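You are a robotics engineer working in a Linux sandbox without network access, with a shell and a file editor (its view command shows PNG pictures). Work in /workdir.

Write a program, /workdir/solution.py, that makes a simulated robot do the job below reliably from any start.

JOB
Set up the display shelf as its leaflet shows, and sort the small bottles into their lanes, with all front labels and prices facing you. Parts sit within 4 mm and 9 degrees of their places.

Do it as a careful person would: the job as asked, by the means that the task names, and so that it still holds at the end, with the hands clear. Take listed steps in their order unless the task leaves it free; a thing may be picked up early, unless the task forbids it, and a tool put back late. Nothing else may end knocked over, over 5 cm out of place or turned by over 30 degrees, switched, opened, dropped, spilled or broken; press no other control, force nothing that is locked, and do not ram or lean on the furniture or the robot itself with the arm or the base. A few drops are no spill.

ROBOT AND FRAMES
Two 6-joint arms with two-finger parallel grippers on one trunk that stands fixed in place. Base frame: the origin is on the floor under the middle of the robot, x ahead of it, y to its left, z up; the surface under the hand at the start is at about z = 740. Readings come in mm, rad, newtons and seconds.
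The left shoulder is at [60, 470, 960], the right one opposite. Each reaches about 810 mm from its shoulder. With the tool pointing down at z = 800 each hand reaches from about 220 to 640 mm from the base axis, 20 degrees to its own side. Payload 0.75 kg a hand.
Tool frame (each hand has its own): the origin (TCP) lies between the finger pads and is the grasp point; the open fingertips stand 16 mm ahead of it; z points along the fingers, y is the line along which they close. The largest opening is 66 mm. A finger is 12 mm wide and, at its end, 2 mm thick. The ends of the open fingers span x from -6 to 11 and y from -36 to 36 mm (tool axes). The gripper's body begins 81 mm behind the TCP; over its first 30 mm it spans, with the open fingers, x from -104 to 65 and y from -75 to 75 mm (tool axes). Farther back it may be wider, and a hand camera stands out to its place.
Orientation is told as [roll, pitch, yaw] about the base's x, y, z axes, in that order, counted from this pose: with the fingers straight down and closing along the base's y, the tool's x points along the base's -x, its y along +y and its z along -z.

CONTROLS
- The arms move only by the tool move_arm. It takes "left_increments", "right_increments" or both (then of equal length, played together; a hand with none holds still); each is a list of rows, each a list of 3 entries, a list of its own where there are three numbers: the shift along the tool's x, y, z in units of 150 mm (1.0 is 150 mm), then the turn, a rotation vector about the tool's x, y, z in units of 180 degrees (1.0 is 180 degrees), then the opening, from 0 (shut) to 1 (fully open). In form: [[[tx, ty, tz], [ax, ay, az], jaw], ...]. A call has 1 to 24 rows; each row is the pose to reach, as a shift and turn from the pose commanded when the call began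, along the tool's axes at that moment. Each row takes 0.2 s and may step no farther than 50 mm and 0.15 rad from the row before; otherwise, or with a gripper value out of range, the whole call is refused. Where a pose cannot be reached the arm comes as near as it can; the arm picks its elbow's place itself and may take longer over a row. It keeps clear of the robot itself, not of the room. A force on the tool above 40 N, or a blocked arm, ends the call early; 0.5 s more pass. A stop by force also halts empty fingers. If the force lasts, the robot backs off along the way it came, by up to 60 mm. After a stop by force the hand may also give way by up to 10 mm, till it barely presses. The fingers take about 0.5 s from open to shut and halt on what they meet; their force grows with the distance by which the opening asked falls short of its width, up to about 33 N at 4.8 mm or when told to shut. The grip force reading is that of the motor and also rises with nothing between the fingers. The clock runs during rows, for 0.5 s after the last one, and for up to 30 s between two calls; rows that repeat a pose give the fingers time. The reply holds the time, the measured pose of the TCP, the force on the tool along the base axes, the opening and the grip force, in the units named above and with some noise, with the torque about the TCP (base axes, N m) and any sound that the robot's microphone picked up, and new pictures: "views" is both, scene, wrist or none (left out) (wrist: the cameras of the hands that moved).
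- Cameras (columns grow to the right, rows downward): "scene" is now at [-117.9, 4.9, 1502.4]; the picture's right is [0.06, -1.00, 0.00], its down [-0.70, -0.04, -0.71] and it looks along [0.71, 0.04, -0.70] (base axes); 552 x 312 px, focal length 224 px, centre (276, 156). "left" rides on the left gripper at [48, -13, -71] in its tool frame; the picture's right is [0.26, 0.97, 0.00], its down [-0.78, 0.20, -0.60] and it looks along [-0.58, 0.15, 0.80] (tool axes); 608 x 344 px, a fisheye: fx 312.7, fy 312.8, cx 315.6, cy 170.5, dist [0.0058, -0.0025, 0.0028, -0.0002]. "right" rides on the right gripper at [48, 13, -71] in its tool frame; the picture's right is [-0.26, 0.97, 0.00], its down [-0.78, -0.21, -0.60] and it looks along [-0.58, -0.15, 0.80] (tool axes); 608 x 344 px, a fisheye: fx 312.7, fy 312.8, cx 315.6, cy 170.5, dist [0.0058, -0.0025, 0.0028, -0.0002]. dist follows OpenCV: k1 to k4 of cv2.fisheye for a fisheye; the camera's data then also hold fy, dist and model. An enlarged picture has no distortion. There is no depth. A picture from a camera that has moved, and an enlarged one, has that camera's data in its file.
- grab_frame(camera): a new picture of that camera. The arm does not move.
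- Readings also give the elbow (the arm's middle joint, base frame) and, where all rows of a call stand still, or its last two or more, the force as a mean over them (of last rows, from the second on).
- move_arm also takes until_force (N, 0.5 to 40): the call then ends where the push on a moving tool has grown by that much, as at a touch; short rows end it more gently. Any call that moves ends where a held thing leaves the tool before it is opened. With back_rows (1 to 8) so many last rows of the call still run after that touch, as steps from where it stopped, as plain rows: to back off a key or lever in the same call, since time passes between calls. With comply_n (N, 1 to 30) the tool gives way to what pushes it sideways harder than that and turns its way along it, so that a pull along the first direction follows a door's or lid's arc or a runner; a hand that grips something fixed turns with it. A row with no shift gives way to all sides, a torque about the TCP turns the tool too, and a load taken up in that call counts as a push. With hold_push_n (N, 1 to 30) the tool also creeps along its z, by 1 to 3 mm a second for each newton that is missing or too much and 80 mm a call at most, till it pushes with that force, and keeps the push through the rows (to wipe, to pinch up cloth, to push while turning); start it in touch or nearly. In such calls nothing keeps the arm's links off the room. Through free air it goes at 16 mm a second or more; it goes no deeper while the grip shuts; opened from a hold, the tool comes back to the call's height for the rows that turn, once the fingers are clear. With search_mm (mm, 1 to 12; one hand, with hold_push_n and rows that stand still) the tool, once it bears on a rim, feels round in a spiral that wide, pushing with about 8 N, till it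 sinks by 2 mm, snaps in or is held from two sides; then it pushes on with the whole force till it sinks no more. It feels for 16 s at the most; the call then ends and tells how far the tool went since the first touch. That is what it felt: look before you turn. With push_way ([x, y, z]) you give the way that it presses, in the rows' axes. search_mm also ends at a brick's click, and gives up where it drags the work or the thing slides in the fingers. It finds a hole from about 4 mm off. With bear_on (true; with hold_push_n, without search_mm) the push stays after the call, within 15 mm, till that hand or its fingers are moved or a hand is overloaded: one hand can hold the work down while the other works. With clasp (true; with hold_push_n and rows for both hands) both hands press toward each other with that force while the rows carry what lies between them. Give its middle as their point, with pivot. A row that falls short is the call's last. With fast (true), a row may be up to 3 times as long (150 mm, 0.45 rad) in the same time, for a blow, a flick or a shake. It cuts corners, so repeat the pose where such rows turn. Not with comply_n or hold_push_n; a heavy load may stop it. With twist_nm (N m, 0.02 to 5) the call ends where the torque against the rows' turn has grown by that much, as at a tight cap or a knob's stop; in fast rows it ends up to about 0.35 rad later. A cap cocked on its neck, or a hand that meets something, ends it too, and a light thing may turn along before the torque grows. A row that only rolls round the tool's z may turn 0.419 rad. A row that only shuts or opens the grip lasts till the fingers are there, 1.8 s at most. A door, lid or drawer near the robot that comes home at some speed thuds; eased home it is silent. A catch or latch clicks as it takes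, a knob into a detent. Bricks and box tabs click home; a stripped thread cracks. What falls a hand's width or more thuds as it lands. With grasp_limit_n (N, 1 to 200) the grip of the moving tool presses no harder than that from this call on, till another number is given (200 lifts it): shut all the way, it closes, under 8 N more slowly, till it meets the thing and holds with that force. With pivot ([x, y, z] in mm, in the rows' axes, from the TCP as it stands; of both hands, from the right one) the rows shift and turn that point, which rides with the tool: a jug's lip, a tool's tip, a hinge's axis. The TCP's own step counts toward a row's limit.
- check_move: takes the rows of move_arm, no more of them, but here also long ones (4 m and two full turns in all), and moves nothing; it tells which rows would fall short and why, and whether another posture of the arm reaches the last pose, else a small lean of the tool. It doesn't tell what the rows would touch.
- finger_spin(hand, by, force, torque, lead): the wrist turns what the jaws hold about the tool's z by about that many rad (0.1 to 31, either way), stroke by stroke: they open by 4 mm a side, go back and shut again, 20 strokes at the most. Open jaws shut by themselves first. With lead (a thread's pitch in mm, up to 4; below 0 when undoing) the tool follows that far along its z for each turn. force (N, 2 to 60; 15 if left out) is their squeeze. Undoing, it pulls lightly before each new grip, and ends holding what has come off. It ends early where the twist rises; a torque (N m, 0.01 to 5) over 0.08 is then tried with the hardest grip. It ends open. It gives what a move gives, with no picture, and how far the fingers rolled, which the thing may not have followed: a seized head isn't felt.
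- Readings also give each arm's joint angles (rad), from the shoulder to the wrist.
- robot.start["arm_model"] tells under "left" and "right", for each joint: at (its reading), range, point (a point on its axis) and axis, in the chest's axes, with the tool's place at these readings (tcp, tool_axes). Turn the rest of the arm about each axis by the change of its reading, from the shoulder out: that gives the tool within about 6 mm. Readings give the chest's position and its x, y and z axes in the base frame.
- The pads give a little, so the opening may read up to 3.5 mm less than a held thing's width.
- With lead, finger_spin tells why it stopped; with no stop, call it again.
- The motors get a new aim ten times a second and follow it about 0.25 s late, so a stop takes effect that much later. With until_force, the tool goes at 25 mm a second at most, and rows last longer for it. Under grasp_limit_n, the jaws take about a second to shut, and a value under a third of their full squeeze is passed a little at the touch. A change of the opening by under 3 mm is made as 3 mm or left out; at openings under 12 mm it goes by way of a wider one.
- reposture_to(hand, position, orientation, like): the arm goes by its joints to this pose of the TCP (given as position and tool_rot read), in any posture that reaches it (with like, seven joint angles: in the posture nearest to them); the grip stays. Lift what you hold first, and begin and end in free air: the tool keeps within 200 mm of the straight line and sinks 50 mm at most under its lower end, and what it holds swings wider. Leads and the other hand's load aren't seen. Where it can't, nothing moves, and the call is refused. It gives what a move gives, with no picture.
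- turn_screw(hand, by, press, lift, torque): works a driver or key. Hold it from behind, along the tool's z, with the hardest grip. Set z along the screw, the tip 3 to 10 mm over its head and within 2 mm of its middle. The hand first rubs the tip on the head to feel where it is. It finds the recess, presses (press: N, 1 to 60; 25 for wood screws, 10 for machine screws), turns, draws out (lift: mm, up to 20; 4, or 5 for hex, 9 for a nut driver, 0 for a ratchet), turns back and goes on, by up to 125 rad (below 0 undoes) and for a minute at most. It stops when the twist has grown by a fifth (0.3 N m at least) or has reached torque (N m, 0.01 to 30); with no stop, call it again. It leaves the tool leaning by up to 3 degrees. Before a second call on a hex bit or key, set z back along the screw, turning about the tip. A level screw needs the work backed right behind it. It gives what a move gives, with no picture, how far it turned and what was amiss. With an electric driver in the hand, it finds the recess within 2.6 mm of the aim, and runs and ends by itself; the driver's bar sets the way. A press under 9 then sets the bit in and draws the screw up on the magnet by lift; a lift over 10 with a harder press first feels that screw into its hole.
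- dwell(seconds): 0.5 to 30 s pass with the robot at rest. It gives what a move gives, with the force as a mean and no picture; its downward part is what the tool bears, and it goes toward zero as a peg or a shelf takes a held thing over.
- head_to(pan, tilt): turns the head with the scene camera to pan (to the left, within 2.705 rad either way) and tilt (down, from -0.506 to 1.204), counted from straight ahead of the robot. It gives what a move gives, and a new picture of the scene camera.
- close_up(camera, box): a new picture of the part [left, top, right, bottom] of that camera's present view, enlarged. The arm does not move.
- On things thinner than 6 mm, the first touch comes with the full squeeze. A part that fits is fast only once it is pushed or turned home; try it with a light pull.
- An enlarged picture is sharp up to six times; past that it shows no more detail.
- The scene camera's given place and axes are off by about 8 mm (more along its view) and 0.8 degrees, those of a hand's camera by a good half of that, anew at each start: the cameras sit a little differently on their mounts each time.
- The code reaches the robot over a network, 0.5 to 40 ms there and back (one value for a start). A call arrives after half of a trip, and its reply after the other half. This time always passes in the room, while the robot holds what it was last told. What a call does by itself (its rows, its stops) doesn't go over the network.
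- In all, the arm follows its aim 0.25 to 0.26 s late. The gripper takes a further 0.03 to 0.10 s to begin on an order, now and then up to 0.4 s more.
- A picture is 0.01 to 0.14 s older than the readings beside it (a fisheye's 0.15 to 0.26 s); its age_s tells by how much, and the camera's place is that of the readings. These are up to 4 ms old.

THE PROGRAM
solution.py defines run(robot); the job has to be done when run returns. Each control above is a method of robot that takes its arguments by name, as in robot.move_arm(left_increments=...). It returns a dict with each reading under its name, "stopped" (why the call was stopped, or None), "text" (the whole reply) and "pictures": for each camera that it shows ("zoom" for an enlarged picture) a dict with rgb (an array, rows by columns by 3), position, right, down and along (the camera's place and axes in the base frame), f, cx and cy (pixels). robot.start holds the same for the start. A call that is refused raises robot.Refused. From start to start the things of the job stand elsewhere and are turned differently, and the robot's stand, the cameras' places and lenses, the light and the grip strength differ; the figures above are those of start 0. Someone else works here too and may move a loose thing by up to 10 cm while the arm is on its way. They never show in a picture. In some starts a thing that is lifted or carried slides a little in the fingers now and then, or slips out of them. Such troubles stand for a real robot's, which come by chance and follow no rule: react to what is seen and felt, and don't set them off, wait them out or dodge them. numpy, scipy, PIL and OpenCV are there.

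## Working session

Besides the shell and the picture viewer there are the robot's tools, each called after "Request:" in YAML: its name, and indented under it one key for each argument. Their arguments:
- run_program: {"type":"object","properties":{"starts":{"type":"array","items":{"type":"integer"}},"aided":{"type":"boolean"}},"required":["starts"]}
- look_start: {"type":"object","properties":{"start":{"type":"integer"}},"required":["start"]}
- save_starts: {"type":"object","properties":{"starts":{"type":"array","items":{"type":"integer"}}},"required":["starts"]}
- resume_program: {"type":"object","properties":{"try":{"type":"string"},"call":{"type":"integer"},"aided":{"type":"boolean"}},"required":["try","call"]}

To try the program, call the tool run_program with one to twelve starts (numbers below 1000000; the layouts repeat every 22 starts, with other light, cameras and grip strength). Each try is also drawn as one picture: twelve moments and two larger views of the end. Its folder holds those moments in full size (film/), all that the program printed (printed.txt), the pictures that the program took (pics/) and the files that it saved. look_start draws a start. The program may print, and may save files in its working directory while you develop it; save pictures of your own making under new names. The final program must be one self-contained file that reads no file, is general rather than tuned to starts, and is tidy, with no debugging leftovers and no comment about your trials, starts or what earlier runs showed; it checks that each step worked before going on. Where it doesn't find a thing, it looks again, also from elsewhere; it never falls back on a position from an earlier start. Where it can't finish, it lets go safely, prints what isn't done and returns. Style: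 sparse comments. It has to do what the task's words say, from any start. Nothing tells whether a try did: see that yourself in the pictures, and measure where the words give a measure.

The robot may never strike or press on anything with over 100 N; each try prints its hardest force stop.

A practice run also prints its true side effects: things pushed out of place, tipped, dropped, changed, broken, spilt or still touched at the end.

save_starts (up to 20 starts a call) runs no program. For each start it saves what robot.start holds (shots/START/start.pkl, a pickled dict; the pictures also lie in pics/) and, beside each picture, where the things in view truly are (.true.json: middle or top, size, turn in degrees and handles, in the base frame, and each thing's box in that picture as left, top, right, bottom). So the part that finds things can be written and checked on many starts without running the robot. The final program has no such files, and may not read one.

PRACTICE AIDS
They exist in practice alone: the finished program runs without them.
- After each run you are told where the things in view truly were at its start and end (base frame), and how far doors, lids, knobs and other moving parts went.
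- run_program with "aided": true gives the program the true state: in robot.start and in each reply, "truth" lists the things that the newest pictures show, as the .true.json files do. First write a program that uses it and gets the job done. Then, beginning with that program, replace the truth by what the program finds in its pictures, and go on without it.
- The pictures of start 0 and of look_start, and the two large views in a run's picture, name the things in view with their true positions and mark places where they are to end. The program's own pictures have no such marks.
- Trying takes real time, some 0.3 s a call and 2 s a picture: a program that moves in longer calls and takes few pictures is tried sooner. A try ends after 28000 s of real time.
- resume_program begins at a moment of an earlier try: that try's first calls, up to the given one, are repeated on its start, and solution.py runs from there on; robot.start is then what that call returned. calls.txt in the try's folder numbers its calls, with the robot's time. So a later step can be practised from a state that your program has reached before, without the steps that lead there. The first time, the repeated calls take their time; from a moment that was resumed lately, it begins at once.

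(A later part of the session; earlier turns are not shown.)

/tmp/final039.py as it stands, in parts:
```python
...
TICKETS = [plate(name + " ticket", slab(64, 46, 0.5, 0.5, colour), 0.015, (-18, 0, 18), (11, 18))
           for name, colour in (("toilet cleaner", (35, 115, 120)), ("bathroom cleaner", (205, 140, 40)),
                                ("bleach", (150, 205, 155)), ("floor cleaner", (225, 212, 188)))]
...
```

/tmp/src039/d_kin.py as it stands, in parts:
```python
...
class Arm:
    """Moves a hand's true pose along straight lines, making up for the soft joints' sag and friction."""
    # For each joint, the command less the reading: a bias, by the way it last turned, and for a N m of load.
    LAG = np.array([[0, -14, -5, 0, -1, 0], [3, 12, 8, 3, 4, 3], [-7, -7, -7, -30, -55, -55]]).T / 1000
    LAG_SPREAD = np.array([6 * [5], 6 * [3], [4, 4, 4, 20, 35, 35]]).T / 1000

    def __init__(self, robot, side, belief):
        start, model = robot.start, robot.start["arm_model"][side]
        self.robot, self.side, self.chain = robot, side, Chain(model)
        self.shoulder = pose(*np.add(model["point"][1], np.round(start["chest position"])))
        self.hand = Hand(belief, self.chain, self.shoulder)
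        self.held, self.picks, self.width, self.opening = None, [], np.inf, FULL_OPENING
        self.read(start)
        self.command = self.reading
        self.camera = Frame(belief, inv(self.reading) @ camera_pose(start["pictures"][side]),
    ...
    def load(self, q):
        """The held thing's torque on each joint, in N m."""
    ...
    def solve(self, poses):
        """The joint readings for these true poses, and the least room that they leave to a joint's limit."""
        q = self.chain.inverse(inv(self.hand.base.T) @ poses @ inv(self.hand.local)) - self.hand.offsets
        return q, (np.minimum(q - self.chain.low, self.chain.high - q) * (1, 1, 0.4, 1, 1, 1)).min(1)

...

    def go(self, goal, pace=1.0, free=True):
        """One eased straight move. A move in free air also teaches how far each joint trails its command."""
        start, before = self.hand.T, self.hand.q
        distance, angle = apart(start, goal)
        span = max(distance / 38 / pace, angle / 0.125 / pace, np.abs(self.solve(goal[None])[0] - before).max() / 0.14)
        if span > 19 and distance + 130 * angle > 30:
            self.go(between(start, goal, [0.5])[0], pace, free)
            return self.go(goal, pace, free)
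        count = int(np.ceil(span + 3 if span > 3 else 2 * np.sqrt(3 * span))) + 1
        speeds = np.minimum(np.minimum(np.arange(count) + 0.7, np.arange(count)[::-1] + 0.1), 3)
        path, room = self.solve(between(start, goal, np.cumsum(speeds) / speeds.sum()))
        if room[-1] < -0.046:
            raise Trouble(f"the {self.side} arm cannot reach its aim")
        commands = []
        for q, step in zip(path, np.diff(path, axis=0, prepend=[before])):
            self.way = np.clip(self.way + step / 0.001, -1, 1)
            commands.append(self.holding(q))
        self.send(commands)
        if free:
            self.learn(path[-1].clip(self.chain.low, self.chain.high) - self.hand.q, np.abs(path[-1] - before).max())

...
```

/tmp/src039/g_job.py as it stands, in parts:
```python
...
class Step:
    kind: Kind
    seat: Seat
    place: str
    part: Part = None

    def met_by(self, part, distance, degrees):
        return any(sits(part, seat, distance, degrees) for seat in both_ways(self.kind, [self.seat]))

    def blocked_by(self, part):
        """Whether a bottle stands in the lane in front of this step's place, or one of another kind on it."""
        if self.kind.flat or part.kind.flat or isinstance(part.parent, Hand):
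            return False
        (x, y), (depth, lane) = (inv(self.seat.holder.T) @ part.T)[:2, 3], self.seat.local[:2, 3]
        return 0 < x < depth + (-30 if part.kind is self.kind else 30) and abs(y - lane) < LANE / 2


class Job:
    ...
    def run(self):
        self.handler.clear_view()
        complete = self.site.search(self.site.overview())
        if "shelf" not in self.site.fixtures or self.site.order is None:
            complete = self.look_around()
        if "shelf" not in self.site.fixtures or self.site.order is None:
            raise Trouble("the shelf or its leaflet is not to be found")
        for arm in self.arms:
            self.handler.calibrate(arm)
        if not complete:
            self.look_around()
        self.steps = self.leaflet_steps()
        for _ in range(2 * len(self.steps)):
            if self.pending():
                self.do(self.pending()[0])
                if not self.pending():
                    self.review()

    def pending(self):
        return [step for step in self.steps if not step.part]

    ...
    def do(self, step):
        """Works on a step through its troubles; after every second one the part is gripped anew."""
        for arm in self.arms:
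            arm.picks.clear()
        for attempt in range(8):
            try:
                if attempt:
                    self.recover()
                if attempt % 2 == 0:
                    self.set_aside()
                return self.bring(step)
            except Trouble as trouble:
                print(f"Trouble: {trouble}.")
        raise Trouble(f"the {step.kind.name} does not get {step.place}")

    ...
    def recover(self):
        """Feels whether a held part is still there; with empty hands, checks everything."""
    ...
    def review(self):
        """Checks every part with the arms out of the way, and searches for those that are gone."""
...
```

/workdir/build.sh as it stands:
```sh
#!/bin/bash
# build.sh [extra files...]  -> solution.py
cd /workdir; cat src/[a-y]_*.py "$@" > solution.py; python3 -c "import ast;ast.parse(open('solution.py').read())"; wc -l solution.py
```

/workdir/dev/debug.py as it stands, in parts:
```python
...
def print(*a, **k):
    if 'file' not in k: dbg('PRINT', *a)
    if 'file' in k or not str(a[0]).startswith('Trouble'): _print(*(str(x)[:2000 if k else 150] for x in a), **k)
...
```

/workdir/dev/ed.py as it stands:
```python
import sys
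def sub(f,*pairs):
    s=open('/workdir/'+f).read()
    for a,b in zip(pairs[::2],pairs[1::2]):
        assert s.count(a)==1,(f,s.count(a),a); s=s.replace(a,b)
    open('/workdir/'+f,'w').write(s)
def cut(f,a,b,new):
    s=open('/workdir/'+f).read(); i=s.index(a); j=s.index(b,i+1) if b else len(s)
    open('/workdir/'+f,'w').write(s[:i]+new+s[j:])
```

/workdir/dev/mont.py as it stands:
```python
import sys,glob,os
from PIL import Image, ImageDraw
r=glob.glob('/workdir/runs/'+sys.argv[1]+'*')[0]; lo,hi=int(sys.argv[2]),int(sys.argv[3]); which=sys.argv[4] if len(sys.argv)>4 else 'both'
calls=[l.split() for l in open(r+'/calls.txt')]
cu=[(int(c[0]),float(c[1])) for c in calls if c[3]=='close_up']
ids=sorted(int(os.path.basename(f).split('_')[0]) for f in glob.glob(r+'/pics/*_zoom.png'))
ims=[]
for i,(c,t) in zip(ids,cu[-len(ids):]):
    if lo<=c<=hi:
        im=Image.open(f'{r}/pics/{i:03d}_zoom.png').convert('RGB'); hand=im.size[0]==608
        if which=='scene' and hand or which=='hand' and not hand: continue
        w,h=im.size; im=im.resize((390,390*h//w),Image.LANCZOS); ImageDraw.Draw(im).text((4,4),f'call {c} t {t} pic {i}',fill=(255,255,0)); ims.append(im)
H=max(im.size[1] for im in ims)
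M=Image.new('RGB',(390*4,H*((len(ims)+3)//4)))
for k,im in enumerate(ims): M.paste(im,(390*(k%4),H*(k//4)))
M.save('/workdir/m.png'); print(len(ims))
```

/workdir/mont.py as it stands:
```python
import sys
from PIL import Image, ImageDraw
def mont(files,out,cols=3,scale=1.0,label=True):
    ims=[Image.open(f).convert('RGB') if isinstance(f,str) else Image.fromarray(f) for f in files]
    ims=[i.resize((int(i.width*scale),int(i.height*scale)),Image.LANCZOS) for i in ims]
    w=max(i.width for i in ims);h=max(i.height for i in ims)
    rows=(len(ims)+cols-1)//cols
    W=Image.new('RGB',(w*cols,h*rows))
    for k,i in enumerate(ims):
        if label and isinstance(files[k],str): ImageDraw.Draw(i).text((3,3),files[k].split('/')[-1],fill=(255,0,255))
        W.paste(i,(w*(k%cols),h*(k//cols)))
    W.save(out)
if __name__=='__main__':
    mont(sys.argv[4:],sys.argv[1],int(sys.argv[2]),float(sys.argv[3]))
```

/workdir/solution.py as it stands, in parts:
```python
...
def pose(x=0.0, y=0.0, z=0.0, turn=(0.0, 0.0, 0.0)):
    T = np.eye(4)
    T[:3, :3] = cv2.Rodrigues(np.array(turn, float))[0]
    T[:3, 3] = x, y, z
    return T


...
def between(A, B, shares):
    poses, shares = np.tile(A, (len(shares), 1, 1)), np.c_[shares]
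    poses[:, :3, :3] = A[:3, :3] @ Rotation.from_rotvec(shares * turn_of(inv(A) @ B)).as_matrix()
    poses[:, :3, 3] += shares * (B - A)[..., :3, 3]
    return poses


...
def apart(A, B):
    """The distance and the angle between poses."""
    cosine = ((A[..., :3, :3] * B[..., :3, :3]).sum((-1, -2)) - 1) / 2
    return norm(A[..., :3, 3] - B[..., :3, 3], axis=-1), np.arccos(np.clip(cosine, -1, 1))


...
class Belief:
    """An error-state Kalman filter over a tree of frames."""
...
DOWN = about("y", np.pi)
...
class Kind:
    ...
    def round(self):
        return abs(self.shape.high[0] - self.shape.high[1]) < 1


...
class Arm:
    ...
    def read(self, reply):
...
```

```bash
cd /workdir && python3 - <<'EOF'
import sys; sys.path.insert(0,'dev')
from ed import *
cut('src/d_kin.py','    def go(self, goal','        if room[-1] < -0.046:','''    def go(self, goal, pace=1.0, free=True):
        """One eased straight move, slow where a joint has to turn much. In free air it teaches the joints' lag."""
        start, before, shares = self.hand.T, self.hand.q, np.linspace(0, 1, 31)
        distance, angle = apart(start, goal)
        turns = np.abs(np.diff(self.solve(between(start, goal, shares))[0], axis=0)) / self.JOINT_STEPS
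        least = max(distance / 38, angle / 0.125, 0.001) / pace / len(turns)
        spans = np.cumsum(np.r_[0, np.maximum(turns.max(1).clip(0, 3), least)])
        span = spans[-1]
        if span > 19 and distance + 130 * angle > 30:
            self.go(between(start, goal, [0.5])[0], pace, free)
            return self.go(goal, pace, free)
        count = int(np.ceil(span + 3 if span > 3 else 2 * np.sqrt(3 * span))) + 1
        speeds = np.minimum(np.minimum(np.arange(count) + 0.7, np.arange(count)[::-1] + 0.1), 3)
        path, room = self.solve(between(start, goal, np.interp(np.cumsum(speeds) / speeds.sum(), spans / span, shares)))
''')
sub('src/d_kin.py','''    LAG_SPREAD = np.array([6 * [5], 6 * [3], [4, 4, 4, 20, 35, 35]]).T / 1000
''','''    LAG_SPREAD = np.array([6 * [5], 6 * [3], [4, 4, 4, 20, 35, 35]]).T / 1000
    JOINT_STEPS = np.array([0.1, 0.08, 0.08, 0.14, 0.14, 0.14])
''')
EOF
./build.sh; cd dev; python3 - <<'EOF'
import sys,pickle; sys.path.insert(0,'..')
from solution import *
np.set_printoptions(suppress=True,precision=3,linewidth=200)
import glob
st=pickle.load(open(sorted(glob.glob('../shots/*/start.pkl'))[0],'rb'))
class Rb: start=st
arm=Arm(Rb,'left',Belief())
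def T(p,e): return pose(*p,turn=Rotation.from_euler('xyz',e).as_rotvec())@DOWN
A=T([630.4,197.1,850.1],[0.026,-0.338,-1.459]); B=T([409.6,175.2,899.1-24],[-0.075,-0.352,-1.529])
def steps(s):
    q=arm.solve(between(A,B,np.r_[0,s]))[0]; print('q0',q[0]); print(np.diff(q,axis=0)[:,[1,2,4]].T)
s=np.array([.1,.25,.45,.65,.9,1.2,1.5,1.9,2.3,2.7,3,3,3,3,3,3,2.1,1.1,.1]); steps(np.cumsum(s)/s.sum())
n=13; s=np.minimum(np.minimum(np.arange(n)+.7,np.arange(n)[::-1]+.1),3); steps(np.cumsum(s)/s.sum())
arm.hand.q=arm.solve(A[None])[0][0]
def send(c):
    q=arm.solve(np.array(c))[0]; print(len(c)); print(np.diff(q,axis=0)[:,[1,2,4]].T); arm.hand.q=q[-1]
arm.send=send
arm.go(B,0.7,free=False)
EOF
```

```text
2168 solution.py
q0 [ 0.356  1.111  0.465  0.293  1.392 -1.125]
[[-0.006 -0.015 -0.024 -0.03  -0.036 -0.042 -0.046 -0.052 -0.056 -0.059 -0.06  -0.055 -0.052 -0.049 -0.047 -0.045 -0.031 -0.016 -0.001]
 [ 0.013  0.029  0.046  0.058  0.069  0.079  0.085  0.094  0.1    0.104  0.103  0.093  0.086  0.08   0.074  0.07   0.046  0.024  0.002]
 [-0.006 -0.013 -0.021 -0.025 -0.029 -0.033 -0.035 -0.037 -0.038 -0.038 -0.036 -0.031 -0.028 -0.025 -0.022 -0.02  -0.013 -0.006 -0.001]]
q0 [ 0.356  1.111  0.465  0.293  1.392 -1.125]
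[[-0.045 -0.081 -0.095 -0.085 -0.073 -0.066 -0.061 -0.057 -0.054 -0.052 -0.035 -0.018 -0.002]
 [ 0.087  0.153  0.176  0.153  0.129  0.113  0.102  0.093  0.086  0.08   0.053  0.027  0.002]
 [-0.039 -0.066 -0.072 -0.059 -0.047 -0.039 -0.034 -0.029 -0.026 -0.023 -0.015 -0.007 -0.001]]
20
[[-0.023 -0.033 -0.039 -0.04  -0.04  -0.041 -0.041 -0.042 -0.042 -0.043 -0.044 -0.044 -0.045 -0.046 -0.047 -0.048 -0.035 -0.018 -0.002]
 [ 0.044  0.063  0.074  0.075  0.075  0.075  0.074  0.075  0.074  0.075  0.075  0.075  0.075  0.075  0.075  0.075  0.052  0.027  0.002]
 [-0.02  -0.028 -0.032 -0.031 -0.03  -0.03  -0.029 -0.028 -0.027 -0.027 -0.026 -0.025 -0.024 -0.023 -0.022 -0.022 -0.015 -0.007 -0.001]]
```

```bash
cd /workdir && cp solution.py /tmp/new1.py && cd dev && python3 - <<'EOF'
import sys,pickle,glob; sys.path.insert(0,'..')
from solution import *
st=pickle.load(open(sorted(glob.glob('../shots/*/start.pkl'))[0],'rb'))
class Rb: start=st
arm=Arm(Rb,'left',Belief())
def T(p,e): return pose(*p,turn=Rotation.from_euler('xyz',e).as_rotvec())@DOWN
A=T([630.4,197.1,850.1],[0.026,-0.338,-1.459]); B=T([409.6,175.2,899.1-24],[-0.075,-0.352,-1.529])
arm.hand.q=arm.solve(A[None])[0][0]
import solution
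out=[]
b0=solution.between
def spy(a,b,s): out.append(np.array(s)); return b0(a,b,s)
solution.between=spy; arm.send=lambda c:None
arm.go(B,0.7,free=False)
s=open('../runs/049_start290/solution.py').read()
i=s.index('    s=np.array'); j=s.index('\n',i)
open('../solution.py','w').write(s[:i]+'    s=%s'%out[-1].round(4).tolist()+s[j:])
EOF
cat ../solution.py | tail -7; head -3 ../runs/049_start290/calls.txt
```

```text
    D=np.linalg.inv(A)@B; v=R.from_matrix(D[:3,:3]).as_rotvec()
    s=[0.005, 0.0171, 0.0372, 0.0652, 0.0982, 0.1361, 0.1792, 0.2267, 0.2794, 0.3369, 0.3995, 0.4672, 0.5401, 0.6184, 0.7021, 0.7916, 0.8872, 0.9581, 0.9965, 1.0]
    r=robot.move_arm(left_increments=[[(D[:3,3]*k/150).tolist(),(v*k/np.pi).tolist(),0] for k in s],views="scene")
    show(r,"end")
    r=robot.dwell(seconds=1)
    g=robot.grab_frame(camera="scene"); g["left_position"]=r["left_position"]
    show(g,"later")
1 1.2 s head_to
2 3.1 s move_arm
3 6.0 s move_arm
```

Request:
resume_program:
  try: "039_start290"
  call: 187
  aided: true

```text
start 290: the program ran to its end; ended at 240 s after 3 calls; force stops 0; side effects: shelf guard is still touched; picture: runs/050_start290/film.png
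truly, at the start (base frame, mm): lane divider middle [359.0, 380.0, 775.0], turned -93.0 degrees; lane divider middle [393.0, 378.0, 775.0], turned -93.0 degrees; lane divider middle [427.0, 377.0, 775.0], turned -93.0 degrees; front guard middle [642.0, 86.0, 768.0], turned -84.0 degrees; toilet cleaner ticket middle [386.0, -265.0, 771.0], turned -75.0 degrees; bathroom cleaner ticket middle [315.0, -185.0, 771.0], turned -75.0 degrees; bleach ticket middle [340.0, -278.0, 771.0], turned -75.0 degrees; floor cleaner ticket middle [361.0, -173.0, 771.0], turned -75.0 degrees; small bleach bottle middle [537.0, 521.0, 837.0], turned 49.0 degrees; small toilet cleaner bottle middle [535.0, 435.0, 829.0], turned -83.0 degrees; small floor cleaner bottle middle [534.0, 345.0, 829.0], turned 81.0 degrees; small bathroom cleaner bottle middle [615.0, 520.0, 829.0], turned -105.0 degrees; small toilet cleaner bottle middle [614.0, 431.0, 829.0], turned 104.0 degrees; small bleach bottle middle [612.0, 344.0, 837.0], turned -161.0 degrees; small bathroom cleaner bottle middle [540.0, -191.0, 829.0], turned 98.0 degrees; small floor cleaner bottle middle [543.0, -279.0, 829.0], turned -98.0 degrees
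truly, at the end (base frame, mm): lane divider middle [496.0, -13.0, 783.0], turned 0.0 degrees; lane divider middle [494.0, 143.0, 783.0], turned -180.0 degrees; lane divider middle [494.0, 65.0, 783.0], turned -180.0 degrees; front guard middle [407.0, 62.0, 866.0], turned -91.0 degrees; toilet cleaner ticket middle [386.0, -265.0, 771.0], turned -75.0 degrees; bathroom cleaner ticket middle [315.0, -185.0, 771.0], turned -75.0 degrees; bleach ticket middle [340.0, -278.0, 771.0], turned -75.0 degrees; floor cleaner ticket middle [361.0, -173.0, 771.0], turned -75.0 degrees; small bleach bottle middle [537.0, 521.0, 837.0], turned 49.0 degrees; small toilet cleaner bottle middle [535.0, 435.0, 829.0], turned -83.0 degrees; small floor cleaner bottle middle [534.0, 345.0, 829.0], turned 81.0 degrees; small bathroom cleaner bottle middle [615.0, 520.0, 829.0], turned -105.0 degrees; small toilet cleaner bottle middle [614.0, 431.0, 829.0], turned 104.0 degrees; small bleach bottle middle [612.0, 344.0, 837.0], turned -161.0 degrees; small bathroom cleaner bottle middle [540.0, -191.0, 829.0], turned 98.0 degrees; small floor cleaner bottle middle [543.0, -279.0, 829.0], turned -98.0 degrees
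end [409.1, 175.6, 880.7] [('divider', [494.0, 143.0, 783.0], -180.0, 0, [756.0, 811.0]), ('t guard', [407.0, 62.0, 866.0], -91.0, 1, [844.0, 887.0])]
later [409.0, 175.6, 880.9] [('divider', [494.0, 143.0, 783.0], -180.0, 0, [756.0, 811.0]), ('t guard', [407.0, 62.0, 866.0], -91.0, 1, [844.0, 887.0])]
```

```bash
cd /workdir && cp /tmp/new1.py solution.py; for r in runs/0[2-4]*; do f=$r/log.txt; [ -f $f ] || f=$r/printed.txt; grep -H "Trouble" $f 2>/dev/null | sed 's/runs.//; s/.log.txt//; s/.printed.txt//' ; done | sed 's/.*Trouble: //' | cut -c1-70 | sort | uniq -c | sort -rn | head -30
```

```text
     47 no toilet cleaner can be brought in the back of lane 1.
     41 tipped.
     39 no bleach can be brought in the back of lane 3.
     15 the toilet cleaner is not seen in the fingers.
     11 no bathroom cleaner can be brought in the back of lane 2.
      8 the right arm stopped: stopped in row 8 (right hand): the held thing l
      8 the left arm stopped: stopped in row 8 (left hand): the held thing lef
      8 no toilet cleaner can be brought in the middle of lane 1.
      8 no front guard can be brought in its slot.
      5 the left arm stopped: stopped in row 7 (left hand): the force on the t
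      4 the toilet cleaner is not where it was.
      4 the right arm stopped: stopped in row 7 (right hand): the held thing l
      4 the left arm cannot reach its aim.
      4 the bathroom cleaner is not where it was.
      4 no toilet cleaner can be brought in the front of lane 1.
      2 the right arm stopped: stopped in row 5 (right hand): the held thing l
      2 the right arm cannot reach its aim.
      2 the left arm stopped: stopped in row 7 (left hand): the held thing lef
      2 the left arm stopped: stopped in row 4 (left hand): the held thing lef
      2 the left arm refused a move: it found no way there; nothing moved.
      2 the bleach is not seen in the fingers.
      2 no floor cleaner can be brought in the back of lane 4.
      1 the toilet cleaner did not stay where it was put.
      1 the right arm stopped: stopped in row 6 (right hand): the force on the
      1 the right arm stopped: stopped in row 4 (right hand): the held thing l
      1 the right arm stopped: out of reach.
      1 the left arm stopped: stopped in row 9 (left hand): the force on the t
      1 the left arm stopped: stopped in row 6 (left hand): the held thing lef
      1 the left arm stopped: stopped in row 6 (left hand): the force on the t
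      1 the left arm stopped: stopped in row 3 (left hand): the force on the t
```

```bash
cd /workdir && for r in runs/0[1-4]*; do f=$r/log.txt; [ -f $f ] && awk -v r=$(basename $r) '/PICK/{p=$0; c=0} /CARRY/{c=1} / put$/{c=2} /held thing l/{split(p,a," "); print r, a[4],a[5],a[6],a[7], "stage",c}' $f; done | awk '{print $1,$3,$4,$NF}' | sort | uniq -c | awk '{print $3,$4,$5}' | sort | uniq -c
```

```text
      5 bathroom cleaner 0
      2 bathroom cleaner 1
      1 bleach [511. 0
      1 bleach [618. 2
      3 floor cleaner 0
      2 floor cleaner 1
      2 left bathroom 0
      1 left toilet 2
      2 toilet cleaner 0
      2 toilet cleaner 1
```

```bash
cd /workdir && python3 - <<'EOF'
import sys; sys.path.insert(0,'dev')
from ed import *
sub('src/g_job.py','''        for _ in range(2 * len(self.steps)):
            if self.pending():
                self.do(self.pending()[0])
                if not self.pending():
                    self.review()
''','''        for _ in range(2 * len(self.steps)):
            for step in self.pending()[:1]:
                self.do(step)
                if all(other.stage != step.stage for other in self.pending()):
                    self.review()
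''','''    place: str
    part: Part = None

''','''    place: str
    part: Part = None

    @property
    def stage(self):
        return "bottles" if not self.kind.flat else "tickets" if self.kind in TICKETS else self.kind.name

''','''        """Works on a step through its troubles; after every second one the part is gripped anew."""
''','''        """Works on a step through its troubles, unless an earlier one turns out to be undone."""
''','''                    self.recover()
                if attempt % 2 == 0:
''','''                    self.recover()
                if step is not self.pending()[0]:
                    return
                if attempt % 2 == 0:
''')
EOF
./build.sh dev/debug.py; awk 'length>120' src/*.py; cat ev.sh last.sh; sed -n 1,40p dev/ends.py
```

```text
2254 solution.py
#!/bin/bash
# ev.sh RUN [pattern]
grep -E "${2:-SEARCH|PICK|SLID|DONE|PRINT|TEXT|REVIEW|Trace|Error}" /workdir/runs/$1/log.txt | sed -E 's/ +/ /g; s/\[ /[/g; s/\. / /g; s/\.\]/]/g; s/ wall.*//' | cut -c1-${3:-170}
#!/bin/bash
# last.sh RUN from to : like seg.sh, but one line per look (all shares + final error)
/workdir/seg.sh $1 $2 $3 "things|plan" 200 | awk '$2=="fit"{ for(i=4;i<=NF;i++) if($i ~ /^(-?\.[0-9]+|None|0|1\.0)$/){sh=$i;break}; s=s" "substr($3,1,1)sh; n=$1; if(c++<2){e=$0; if(!sub(/.* e \[/,"e [",e)) e=""}; next} {if(s){print n s,e; s="";c=0}; print} END{if(s)print n s,e}' | cut -c1-${4:-120}
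import sys,glob,os,shutil
from PIL import Image, ImageDraw
runs=sorted(sum([glob.glob(f'/workdir/runs/{p}*') for p in sys.argv[1:]],[]))
ims=[]
for r in runs:
    ids=sorted(int(os.path.basename(f).split('_')[0]) for f in glob.glob(r+'/pics/*_zoom.png'))
    os.makedirs(r+'/end',exist_ok=True)
    for i in ids[-4:]:
        for f in glob.glob(f'{r}/pics/{i:03d}_zoom.*'): shutil.copy(f,r+'/end')
    ids=sorted(int(os.path.basename(f).split('_')[0]) for f in glob.glob(r+'/end/*_zoom.png'))
    im=Image.open(f'{r}/end/{ids[-1]:03d}_zoom.png').convert('RGB')
    print(r,ids,im.size)
    w,h=im.size
    im=im.crop((w//2-h//2,0,w//2+h//2,h)).resize((520,520),Image.LANCZOS)
    ImageDraw.Draw(im).text((4,4),os.path.basename(r),fill=(255,0,0))
    ims.append(im)
M=Image.new('RGB',(520*3,520*((len(ims)+2)//3)))
for k,im in enumerate(ims): M.paste(im,(520*(k%3),520*(k//3)))
M.save('/workdir/m.png')
```

```bash
cd /workdir && python3 - <<'EOF'
import sys; sys.path.insert(0,'dev')
from ed import *
sub('src/g_job.py','''            for step in self.pending()[:1]:
                self.do(step)
                if all(other.stage != step.stage for other in self.pending()):
                    self.review()
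''','''            if self.pending():
                step = self.pending()[0]
                self.do(step)
                if all(other.stage != step.stage for other in self.pending()):
                    self.review()
''','''        """Works on a step through its troubles, unless an earlier one turns out to be undone."""
''','''        """Works on a step through its troubles, unless an earlier step turns out to be undone.

        After every second trouble the part is gripped anew.
        """
''')
EOF
./build.sh dev/debug.py
```

```text
2258 solution.py
```

Request:
run_program:
  starts: [312,308,320,301]

```text
start 312: the program ran to its end; ended at 538 s after 476 calls; force stops 1, the hardest at 43 N; side effects: none; picture: runs/051_start312/film.png
truly, at the start (base frame, mm): lane divider middle [359.0, 380.0, 775.0], turned -93.0 degrees; lane divider middle [393.0, 378.0, 775.0], turned -93.0 degrees; lane divider middle [427.0, 377.0, 775.0], turned -93.0 degrees; front guard middle [642.0, 86.0, 768.0], turned -84.0 degrees; toilet cleaner ticket middle [386.0, -266.0, 771.0], turned -75.0 degrees; bathroom cleaner ticket middle [315.0, -185.0, 771.0], turned -75.0 degrees; bleach ticket middle [340.0, -278.0, 771.0], turned -75.0 degrees; floor cleaner ticket middle [361.0, -173.0, 771.0], turned -75.0 degrees; small bleach bottle middle [537.0, 521.0, 837.0], turned 49.0 degrees; small toilet cleaner bottle middle [535.0, 434.0, 829.0], turned -83.0 degrees; small floor cleaner bottle middle [534.0, 345.0, 829.0], turned 81.0 degrees; small bathroom cleaner bottle middle [615.0, 520.0, 829.0], turned -105.0 degrees; small toilet cleaner bottle middle [614.0, 430.0, 829.0], turned 104.0 degrees; small bleach bottle middle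 [612.0, 344.0, 837.0], turned -161.0 degrees; small bathroom cleaner bottle middle [540.0, -192.0, 829.0], turned 98.0 degrees; small floor cleaner bottle middle [543.0, -279.0, 829.0], turned -98.0 degrees
truly, at the end (base frame, mm): lane divider middle [496.0, -14.0, 783.0], turned 0.0 degrees; lane divider middle [496.0, 143.0, 783.0], turned -180.0 degrees; lane divider middle [496.0, 64.0, 783.0], turned -180.0 degrees; front guard middle [334.0, 59.0, 742.0], turned -91.0 degrees; toilet cleaner ticket middle [386.0, -266.0, 771.0], turned -75.0 degrees; bathroom cleaner ticket middle [315.0, -185.0, 771.0], turned -75.0 degrees; bleach ticket middle [340.0, -278.0, 771.0], turned -75.0 degrees; floor cleaner ticket middle [361.0, -173.0, 771.0], turned -75.0 degrees; small bleach bottle middle [537.0, 521.0, 837.0], turned 49.0 degrees; small toilet cleaner bottle middle [535.0, 434.0, 829.0], turned -83.0 degrees; small floor cleaner bottle middle [534.0, 345.0, 829.0], turned 81.0 degrees; small bathroom cleaner bottle middle [615.0, 520.0, 829.0], turned -105.0 degrees; small toilet cleaner bottle middle [614.0, 430.0, 829.0], turned 104.0 degrees; small bleach bottle middle [612.0, 344.0, 837.0], turned -161.0 degrees; small bathroom cleaner bottle middle [540.0, -192.0, 829.0], turned 98.0 degrees; small floor cleaner bottle middle [543.0, -279.0, 829.0], turned -98.0 degrees
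Stopped: the front guard does not get in its slot.
Not done: the front guard in its slot, the toilet cleaner ticket at lane 1, the bathroom cleaner ticket at lane 2, the bleach ticket at lane 3, the fl

start 308: the program ran to its end; ended at 1536 s after 1197 calls; force stops 0; side effects: none; picture: runs/051_start308/film.png
truly, at the start (base frame, mm): lane divider middle [298.0, 275.0, 775.0], turned -107.0 degrees; lane divider middle [330.0, 265.0, 775.0], turned -107.0 degrees; lane divider middle [363.0, 255.0, 775.0], turned -107.0 degrees; front guard middle [679.0, 77.0, 768.0], turned -88.0 degrees; toilet cleaner ticket middle [436.0, -293.0, 771.0], turned -96.0 degrees; bathroom cleaner ticket middle [399.0, -193.0, 771.0], turned -96.0 degrees; bleach ticket middle [389.0, -288.0, 771.0], turned -96.0 degrees; floor cleaner ticket middle [447.0, -198.0, 771.0], turned -96.0 degrees; small bleach bottle middle [573.0, 516.0, 837.0], turned 53.0 degrees; small toilet cleaner bottle middle [577.0, 429.0, 829.0], turned -79.0 degrees; small floor cleaner bottle middle [582.0, 340.0, 829.0], turned 85.0 degrees; small bathroom cleaner bottle middle [651.0, 520.0, 829.0], turned -101.0 degrees; small toilet cleaner bottle middle [656.0, 431.0, 829.0], turned 108.0 degrees; small bleach bottle middle [660.0, 344.0, 837.0], turned -157.0 degrees; small bathroom cleaner bottle middle [567.0, -182.0, 829.0], turned 95.0 degrees; small floor cleaner bottle middle [565.0, -270.0, 829.0], turned -101.0 degrees
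truly, at the end (base frame, mm): lane divider middle [546.0, 143.0, 783.0], turned -180.0 degrees; lane divider middle [544.0, 65.0, 783.0], turned -180.0 degrees; lane divider middle [546.0, -13.0, 783.0], turned 0.0 degrees; front guard middle [458.0, 64.0, 776.0], turned -90.0 degrees; toilet cleaner ticket middle [433.0, 182.0, 779.0], turned -90.0 degrees; bathroom cleaner ticket middle [433.0, 105.0, 779.0], turned -90.0 degrees; bleach ticket middle [433.0, 27.0, 779.0], turned -90.0 degrees; floor cleaner ticket middle [433.0, -52.0, 779.0], turned -90.0 degrees; small bleach bottle middle [592.0, 25.0, 849.0], turned -91.0 degrees; small toilet cleaner bottle middle [593.0, 182.0, 841.0], turned -87.0 degrees; small floor cleaner bottle middle [496.0, -52.0, 842.0], turned -89.0 degrees; small bathroom cleaner bottle middle [591.0, 105.0, 841.0], turned -90.0 degrees; small toilet cleaner bottle middle [544.0, 183.0, 841.0], turned -88.0 degrees; small bleach bottle middle [544.0, 28.0, 849.0], turned -92.0 degrees; small bathroom cleaner bottle middle [496.0, 104.0, 841.0], turned -90.0 degrees; small floor cleaner bottle middle [594.0, -51.0, 842.0], turned -90.0 degrees
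The display is set up.

start 320: the program ran to its end; ended at 1542 s after 1205 calls; force stops 0; side effects: none; picture: runs/051_start320/film.png
truly, at the start (base frame, mm): lane divider middle [393.0, 374.0, 775.0], turned -90.0 degrees; lane divider middle [427.0, 374.0, 775.0], turned -90.0 degrees; lane divider middle [461.0, 374.0, 775.0], turned -90.0 degrees; front guard middle [682.0, 80.0, 768.0], turned -89.0 degrees; toilet cleaner ticket middle [384.0, -265.0, 771.0], turned -74.0 degrees; bathroom cleaner ticket middle [312.0, -186.0, 771.0], turned -74.0 degrees; bleach ticket middle [338.0, -278.0, 771.0], turned -74.0 degrees; floor cleaner ticket middle [359.0, -173.0, 771.0], turned -74.0 degrees; small bleach bottle middle [571.0, 501.0, 837.0], turned 58.0 degrees; small toilet cleaner bottle middle [583.0, 416.0, 829.0], turned -74.0 degrees; small floor cleaner bottle middle [596.0, 327.0, 829.0], turned 90.0 degrees; small bathroom cleaner bottle middle [648.0, 513.0, 829.0], turned -96.0 degrees; small toilet cleaner bottle middle [661.0, 425.0, 829.0], turned 113.0 degrees; small bleach bottle middle [674.0, 339.0, 837.0], turned -152.0 degrees; small bathroom cleaner bottle middle [585.0, -172.0, 829.0], turned 94.0 degrees; small floor cleaner bottle middle [582.0, -260.0, 829.0], turned -102.0 degrees
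truly, at the end (base frame, mm): lane divider middle [545.0, -13.0, 783.0], turned 0.0 degrees; lane divider middle [545.0, 143.0, 783.0], turned 180.0 degrees; lane divider middle [545.0, 65.0, 783.0], turned 0.0 degrees; front guard middle [458.0, 65.0, 776.0], turned -90.0 degrees; toilet cleaner ticket middle [433.0, 181.0, 779.0], turned -90.0 degrees; bathroom cleaner ticket middle [433.0, 105.0, 779.0], turned -90.0 degrees; bleach ticket middle [433.0, 26.0, 779.0], turned -90.0 degrees; floor cleaner ticket middle [433.0, -52.0, 779.0], turned -90.0 degrees; small bleach bottle middle [593.0, 27.0, 849.0], turned -89.0 degrees; small toilet cleaner bottle middle [592.0, 182.0, 841.0], turned -87.0 degrees; small floor cleaner bottle middle [496.0, -52.0, 842.0], turned -88.0 degrees; small bathroom cleaner bottle middle [594.0, 103.0, 841.0], turned -91.0 degrees; small toilet cleaner bottle middle [497.0, 181.0, 841.0], turned -87.0 degrees; small bleach bottle middle [499.0, 26.0, 849.0], turned -88.0 degrees; small bathroom cleaner bottle middle [499.0, 103.0, 841.0], turned -90.0 degrees; small floor cleaner bottle middle [593.0, -52.0, 842.0], turned -90.0 degrees
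The display is set up.

start 301: the program ran to its end; ended at 1749 s after 1421 calls; force stops 0; side effects: none; picture: runs/051_start301/film.png
truly, at the start (base frame, mm): lane divider middle [379.0, 423.0, 775.0], turned -71.0 degrees; lane divider middle [411.0, 434.0, 775.0], turned -71.0 degrees; lane divider middle [443.0, 445.0, 775.0], turned -71.0 degrees; front guard middle [688.0, 143.0, 768.0], turned -85.0 degrees; toilet cleaner ticket middle [431.0, -232.0, 771.0], turned -99.0 degrees; bathroom cleaner ticket middle [399.0, -130.0, 771.0], turned -99.0 degrees; bleach ticket middle [384.0, -224.0, 771.0], turned -99.0 degrees; floor cleaner ticket middle [446.0, -137.0, 771.0], turned -99.0 degrees; small bleach bottle middle [579.0, 558.0, 837.0], turned 51.0 degrees; small toilet cleaner bottle middle [580.0, 471.0, 829.0], turned -81.0 degrees; small floor cleaner bottle middle [581.0, 382.0, 829.0], turned 83.0 degrees; small bathroom cleaner bottle middle [657.0, 559.0, 829.0], turned -103.0 degrees; small toilet cleaner bottle middle [659.0, 469.0, 829.0], turned 106.0 degrees; small bleach bottle middle [659.0, 383.0, 837.0], turned -159.0 degrees; small bathroom cleaner bottle middle [568.0, -123.0, 829.0], turned 96.0 degrees; small floor cleaner bottle middle [568.0, -210.0, 829.0], turned -100.0 degrees
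truly, at the end (base frame, mm): lane divider middle [545.0, 193.0, 783.0], turned -180.0 degrees; lane divider middle [544.0, 37.0, 783.0], turned 0.0 degrees; lane divider middle [546.0, 115.0, 783.0], turned 180.0 degrees; front guard middle [458.0, 116.0, 776.0], turned -90.0 degrees; toilet cleaner ticket middle [433.0, 232.0, 779.0], turned -90.0 degrees; bathroom cleaner ticket middle [433.0, 153.0, 779.0], turned -90.0 degrees; bleach ticket middle [433.0, 76.0, 779.0], turned -90.0 degrees; floor cleaner ticket middle [433.0, -2.0, 779.0], turned -90.0 degrees; small bleach bottle middle [592.0, 75.0, 849.0], turned -91.0 degrees; small toilet cleaner bottle middle [594.0, 233.0, 841.0], turned -87.0 degrees; small floor cleaner bottle middle [497.0, -1.0, 842.0], turned -89.0 degrees; small bathroom cleaner bottle middle [592.0, 153.0, 841.0], turned -90.0 degrees; small toilet cleaner bottle middle [544.0, 232.0, 841.0], turned -89.0 degrees; small bleach bottle middle [544.0, 75.0, 849.0], turned -90.0 degrees; small bathroom cleaner bottle middle [546.0, 154.0, 841.0], turned -90.0 degrees; small floor cleaner bottle middle [593.0, -2.0, 842.0], turned -88.0 degrees
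The display is set up.
```

```bash
cd /workdir; ./ev.sh 051_start312 "SEARCH|PICK|SLID|DONE|PRINT|TEXT|REVIEW|CARRY|put|SWUNG|release" 220 | head -50; cat seg.sh
```

```text
[46 15] SEARCH 10011 True 8 set() [0 1 2 3]
[65 88] PICK left divider [354 386 748 -0 -1 -3] tool z [0.02, -0.64, -0.76] x [-0.07, -0.76, 0.64] at [-1 57 34] room 0.36
[78 110] CARRY left divider [492 -6 757 0 0 90]
[89 130] put
[100 139] release [-0.9 -1.3 -2.3 -0.6 -1.3 -0.8] [-0.5 -0 0.1]
[105 143] DONE divider [-0.3 -1 -1.8 0.1 -0.1 -0.1]
[105 143] PICK left divider [422 384 748 -0 -0 -3] tool z [0.01, 0.17, -0.98] x [-0.04, -0.98, -0.17] at [0 -23 39] room 0.49
[117 166] CARRY left divider [491 72 757 -0 0 -90]
[126 176] put
[140 189] release [0.4 0.3 -0 0.3 0.3 -0.4] [0.1 0 -0 ]
[145 193] DONE divider [0.3 0.4 0 0 0.1 -0 ]
[145 193] PICK left divider [388 385 748 -0 -1 -3] tool z [0.03, 0.34, -0.94] x [-0.04, -0.94, -0.34] at [0 1 39] room 0.44
[155 207] CARRY left divider [491 150 757 -0 0 -90]
[161 215] put
[186 237] release [0.6 2.9 -1.8 0.5 2.9 -1.9] [0 -0.1 -0 ]
[191 241] DONE divider [0.4 1.2 -0 0 0.1 0.1]
[198 249] REVIEW 2.2/0 0.5/0 1.7/0 None None None None None None None None None None None None None None None None None shelf [404.3 71.6 740 0 0 0.4]
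[198 249] PICK left front guard [638 94 748 0 -0 6] tool z [0.14, -0.33, -0.93] x [-0.07, 0.94, -0.34] at [-3 111 38] room 0.07
[210 268] CARRY left front guard [404 72 757 0 0 0]
[211 271] TEXT stopped in row 4 (left hand): the held thing left the tool; the commanded pose is now the measured one ["left joints allow a turn about the tool's z of: [1.745, -4.189]", 'stopped in row 4 (left hand): the
[212 272] PRINT Trouble: the left arm stopped: stopped in row 4 (left hand): the held thing left the tool; the commanded pose is now the measured one.
[215 276] PRINT Trouble: the left hand has no free way.
[229 286] SEARCH 10227 True 8 set() [0 1 2 3]
[229 286] REVIEW 2.2/0 0.6/0 1.9/0 None None None None None None None None None None None None None None None None None shelf [404.1 71.7 740 0 0 0.4]
[229 286] PICK left front guard [638 94 748 0 -4 5] tool z [0.19, -0.33, -0.93] x [-0.02, 0.94, -0.34] at [-3 111 38] room 0.11
[242 311] PRINT Trouble: the fingers missed the front guard.
[256 321] SEARCH 10254 True 8 set() [0 1 2 3]
[256 321] REVIEW 2.2/0 0.6/0 2.0/0 None None None None None None None None None None None None None None None None None shelf [404.1 71.7 740 0 0 0.4]
[256 321] PICK left front guard [638 94 748 0 -4 5] tool z [0.28, -0.48, -0.83] x [0.06, 0.88, -0.48] at [-5 28 37] room 0.04
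[267 339] CARRY left front guard [404 72 757 0 0 0]
[273 346] put
[335 410] TEXT stopped in row 7 (left hand): the force on the tool passed its limit at 43 N (the readings are from after the stop); the commanded pose is now the measured one ["left joints allow a turn about the tool's z
[336 410] PRINT Trouble: the left arm stopped: stopped in row 7 (left hand): the force on the tool passed its limit at 43 N (the readings are from after the stop); the commanded pose is now the measured one.
[339 411] SWUNG [0.2 0.2 -0.4 0.3 0.2 0.5] lean 0 pads [-0.3 29.5 22.5] 
[339 411] put
[439 499] SLID [-0 1.2 -1.6 3.2 0 -0 ]
[459 517] SLID [0.2 -1 2 -3.6 0.2 0.4]
[462 520] PRINT Trouble: the front guard does not go into its place.
[465 521] SWUNG [-0.1 -0.1 0 0 0 -0.1] lean 4 pads [0 30.1 21 ] 
[465 521] PRINT Trouble: no front guard can be brought in its slot.
[468 523] SWUNG [-0 0.1 -0.1 0 -0 -0 ] lean 4 pads [0 29.9 21.2] 
[468 523] PRINT Trouble: no front guard can be brought in its slot.
[471 526] SWUNG [-0 0.1 0 -0.1 -0 -0.1] lean 4 pads [0 29.8 21.1] 
[471 526] PRINT Trouble: no front guard can be brought in its slot.
[471 526] PRINT Stopped: the front guard does not get in its slot.
[476 538] PRINT Not done: the front guard in its slot, the toilet cleaner ticket at lane 1, the bathroom cleaner ticket at lane 2, the bleach ticket at lane 3, the floor cleaner ticket at lane 4, the toilet cleaner in th
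#!/bin/bash
# seg.sh RUN from to [grep -v pattern]
awk -v a=$2 -v b=$3 '{n=substr($1,2)+0} n>=a&&n<=b' /workdir/runs/$1/log.txt | grep -vE "${4:-zzz}" | sed -E 's/^\[([0-9]+) [0-9]+\]/\1/; s/ +/ /g; s/\[ /[/g; s/\. / /g; s/\.? ?\]/]/g; s/ wall.*//; s/ [0-9.]+s$//; s/-0([] ])/0\1/g; s/([[ -])0\./\1./g; s/ cleaner//; s/est-true/e/' | cut -c1-${5:-150}
```

View /workdir/runs/051_start312/film.png

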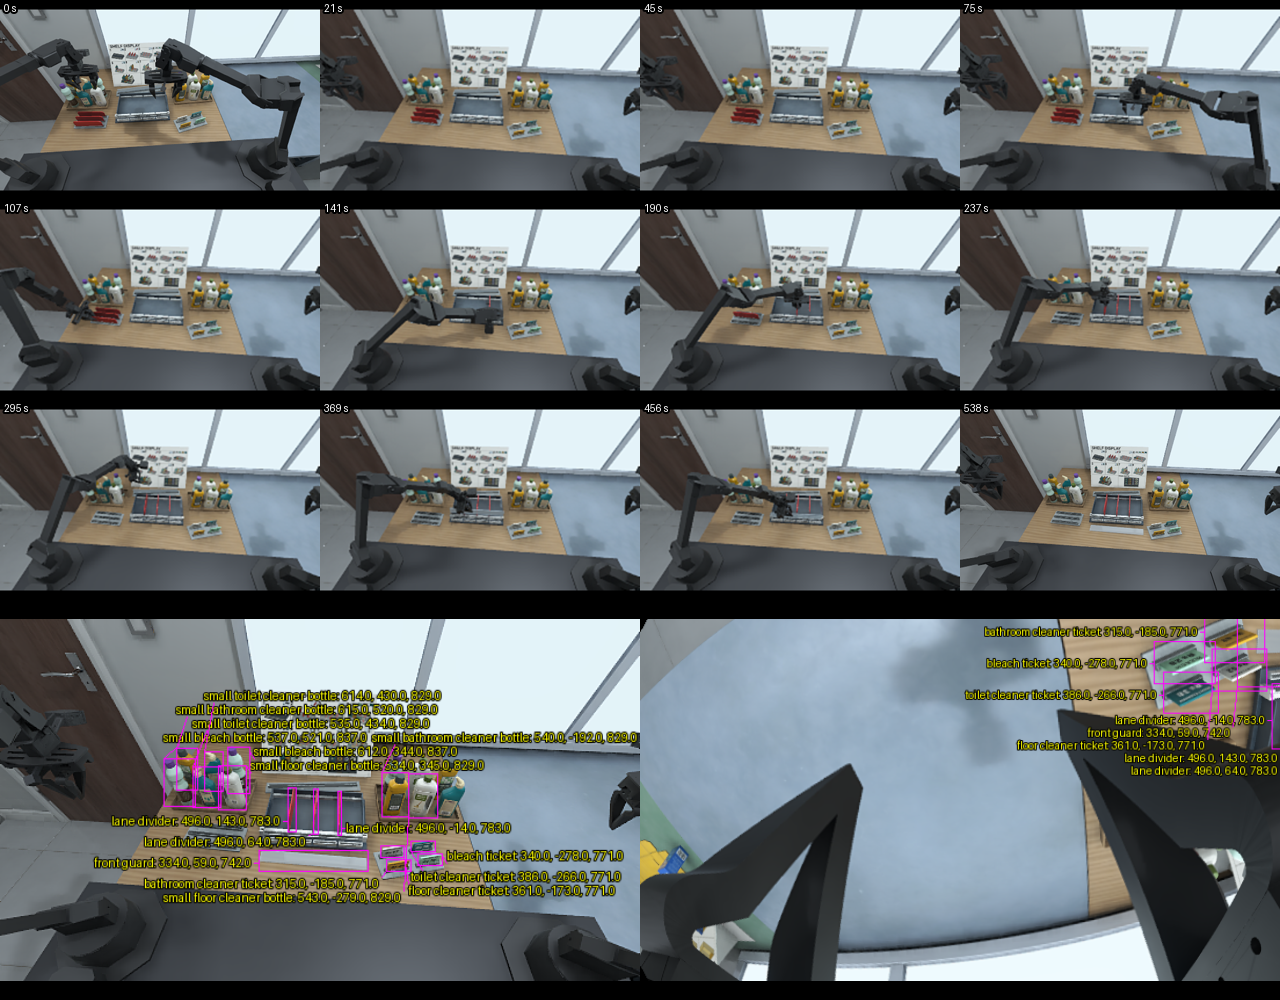

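```bash
cd /workdir && ./seg.sh 051_start312 198 216 "things|plan" 260; python3 dev/mont.py 051_start312 200 229 both
```

```text
198 fit scene bathroom ticket .94 [-.2 -.1 0 0 .3 .1]
198 REVIEW 2.2/0 .5/0 1.7/0 None None None None None None None None None None None None None None None None None shelf [404.3 71.6 740 0 0 .4]
198 PICK left front guard [638 94 748 0 0 6] tool z [.14, -.33, -.93] x [-.07, .94, -.34] at [-3 111 38] room .07
199 go left [434 372 984] err [-.2 -.2 -2.4] [.1 .3 -.1] w 20.9 
200 go left [623 204 880] err [-1.6 .8 -5] [.1 .5 .1] w 20.9 
200 go left [623 204 880] err [-1.6 .8 -5] [.1 .5 .1] w 20.9 
201 go left [623 204 820] err [-.8 -.3 -3.4] [.1 .4 -.1] w 20.9 
203 fit scene front guard .98 [0 -.1 -.1 0 .2 0]
203 fit left front guard .85 [.1 -.1 -.1 0 .6 0]
203 fit scene front guard .98 [0 -.1 -.2 0 .2 0]
203 fit left front guard .86 [.1 -.2 -.1 0 .6 0]
204 go left [623 204 820] err [-.5 -.4 -.6] [.2 .5 0] w 20.9 
205 go left [623 204 786] err [-1.5 .2 -4] [.2 .3 -.1] w 20.9 
206 go left [623 204 786] err [-.1 0 -1.9] [-.1 .1 -.1] w 20.9 
207 grip left 0 3.1 31.3 shift [.2 .9 -.9 .1 0 0]
208 go left [624 205 815] err [-.9 .3 -5.8] [-.1 .5 -.1] w 3.1 F[3.8, -1.7, -5.2]
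210 fit scene front guard .76 [.7 .3 -.1 -.1 -.9 .2]
210 fit left front guard .87 [.4 -.4 -.5 .3 .3 .3]
210 fit scene front guard .76 [.7 .3 -.1 -.1 -.9 .1]
210 fit left front guard .87 [.4 -.4 -.5 .3 .3 .3]
210 CARRY left front guard [404 72 757 0 0 0]
211 TEXT stopped in row 4 (left hand): the held thing left the tool; the commanded pose is now the measured one ["left joints allow a turn about the tool's z of: [1.745, -4.189]", 'stopped in row 4 (left hand): the held thing left the tool; the commanded pose 
212 PRINT Trouble: the left arm stopped: stopped in row 4 (left hand): the held thing left the tool; the commanded pose is now the measured one.
213 grip left 0 .0 24.1 shift [-.2 .1 -.2 -.1 0 0]
214 grip left 15.774207818381846 16.1 .1 shift [.4 .1 -.2 -.1 .1 .2]
215 go left [624 206 861] err [-11.5 4.9 -26.4] [1.5 3.7 -.2] w 16.1 
215 PRINT Trouble: the left hand has no free way.
216 go left [583 211 885] err [1.2 -.3 1] [0 -.4 -.1] w 16.1 
14
```

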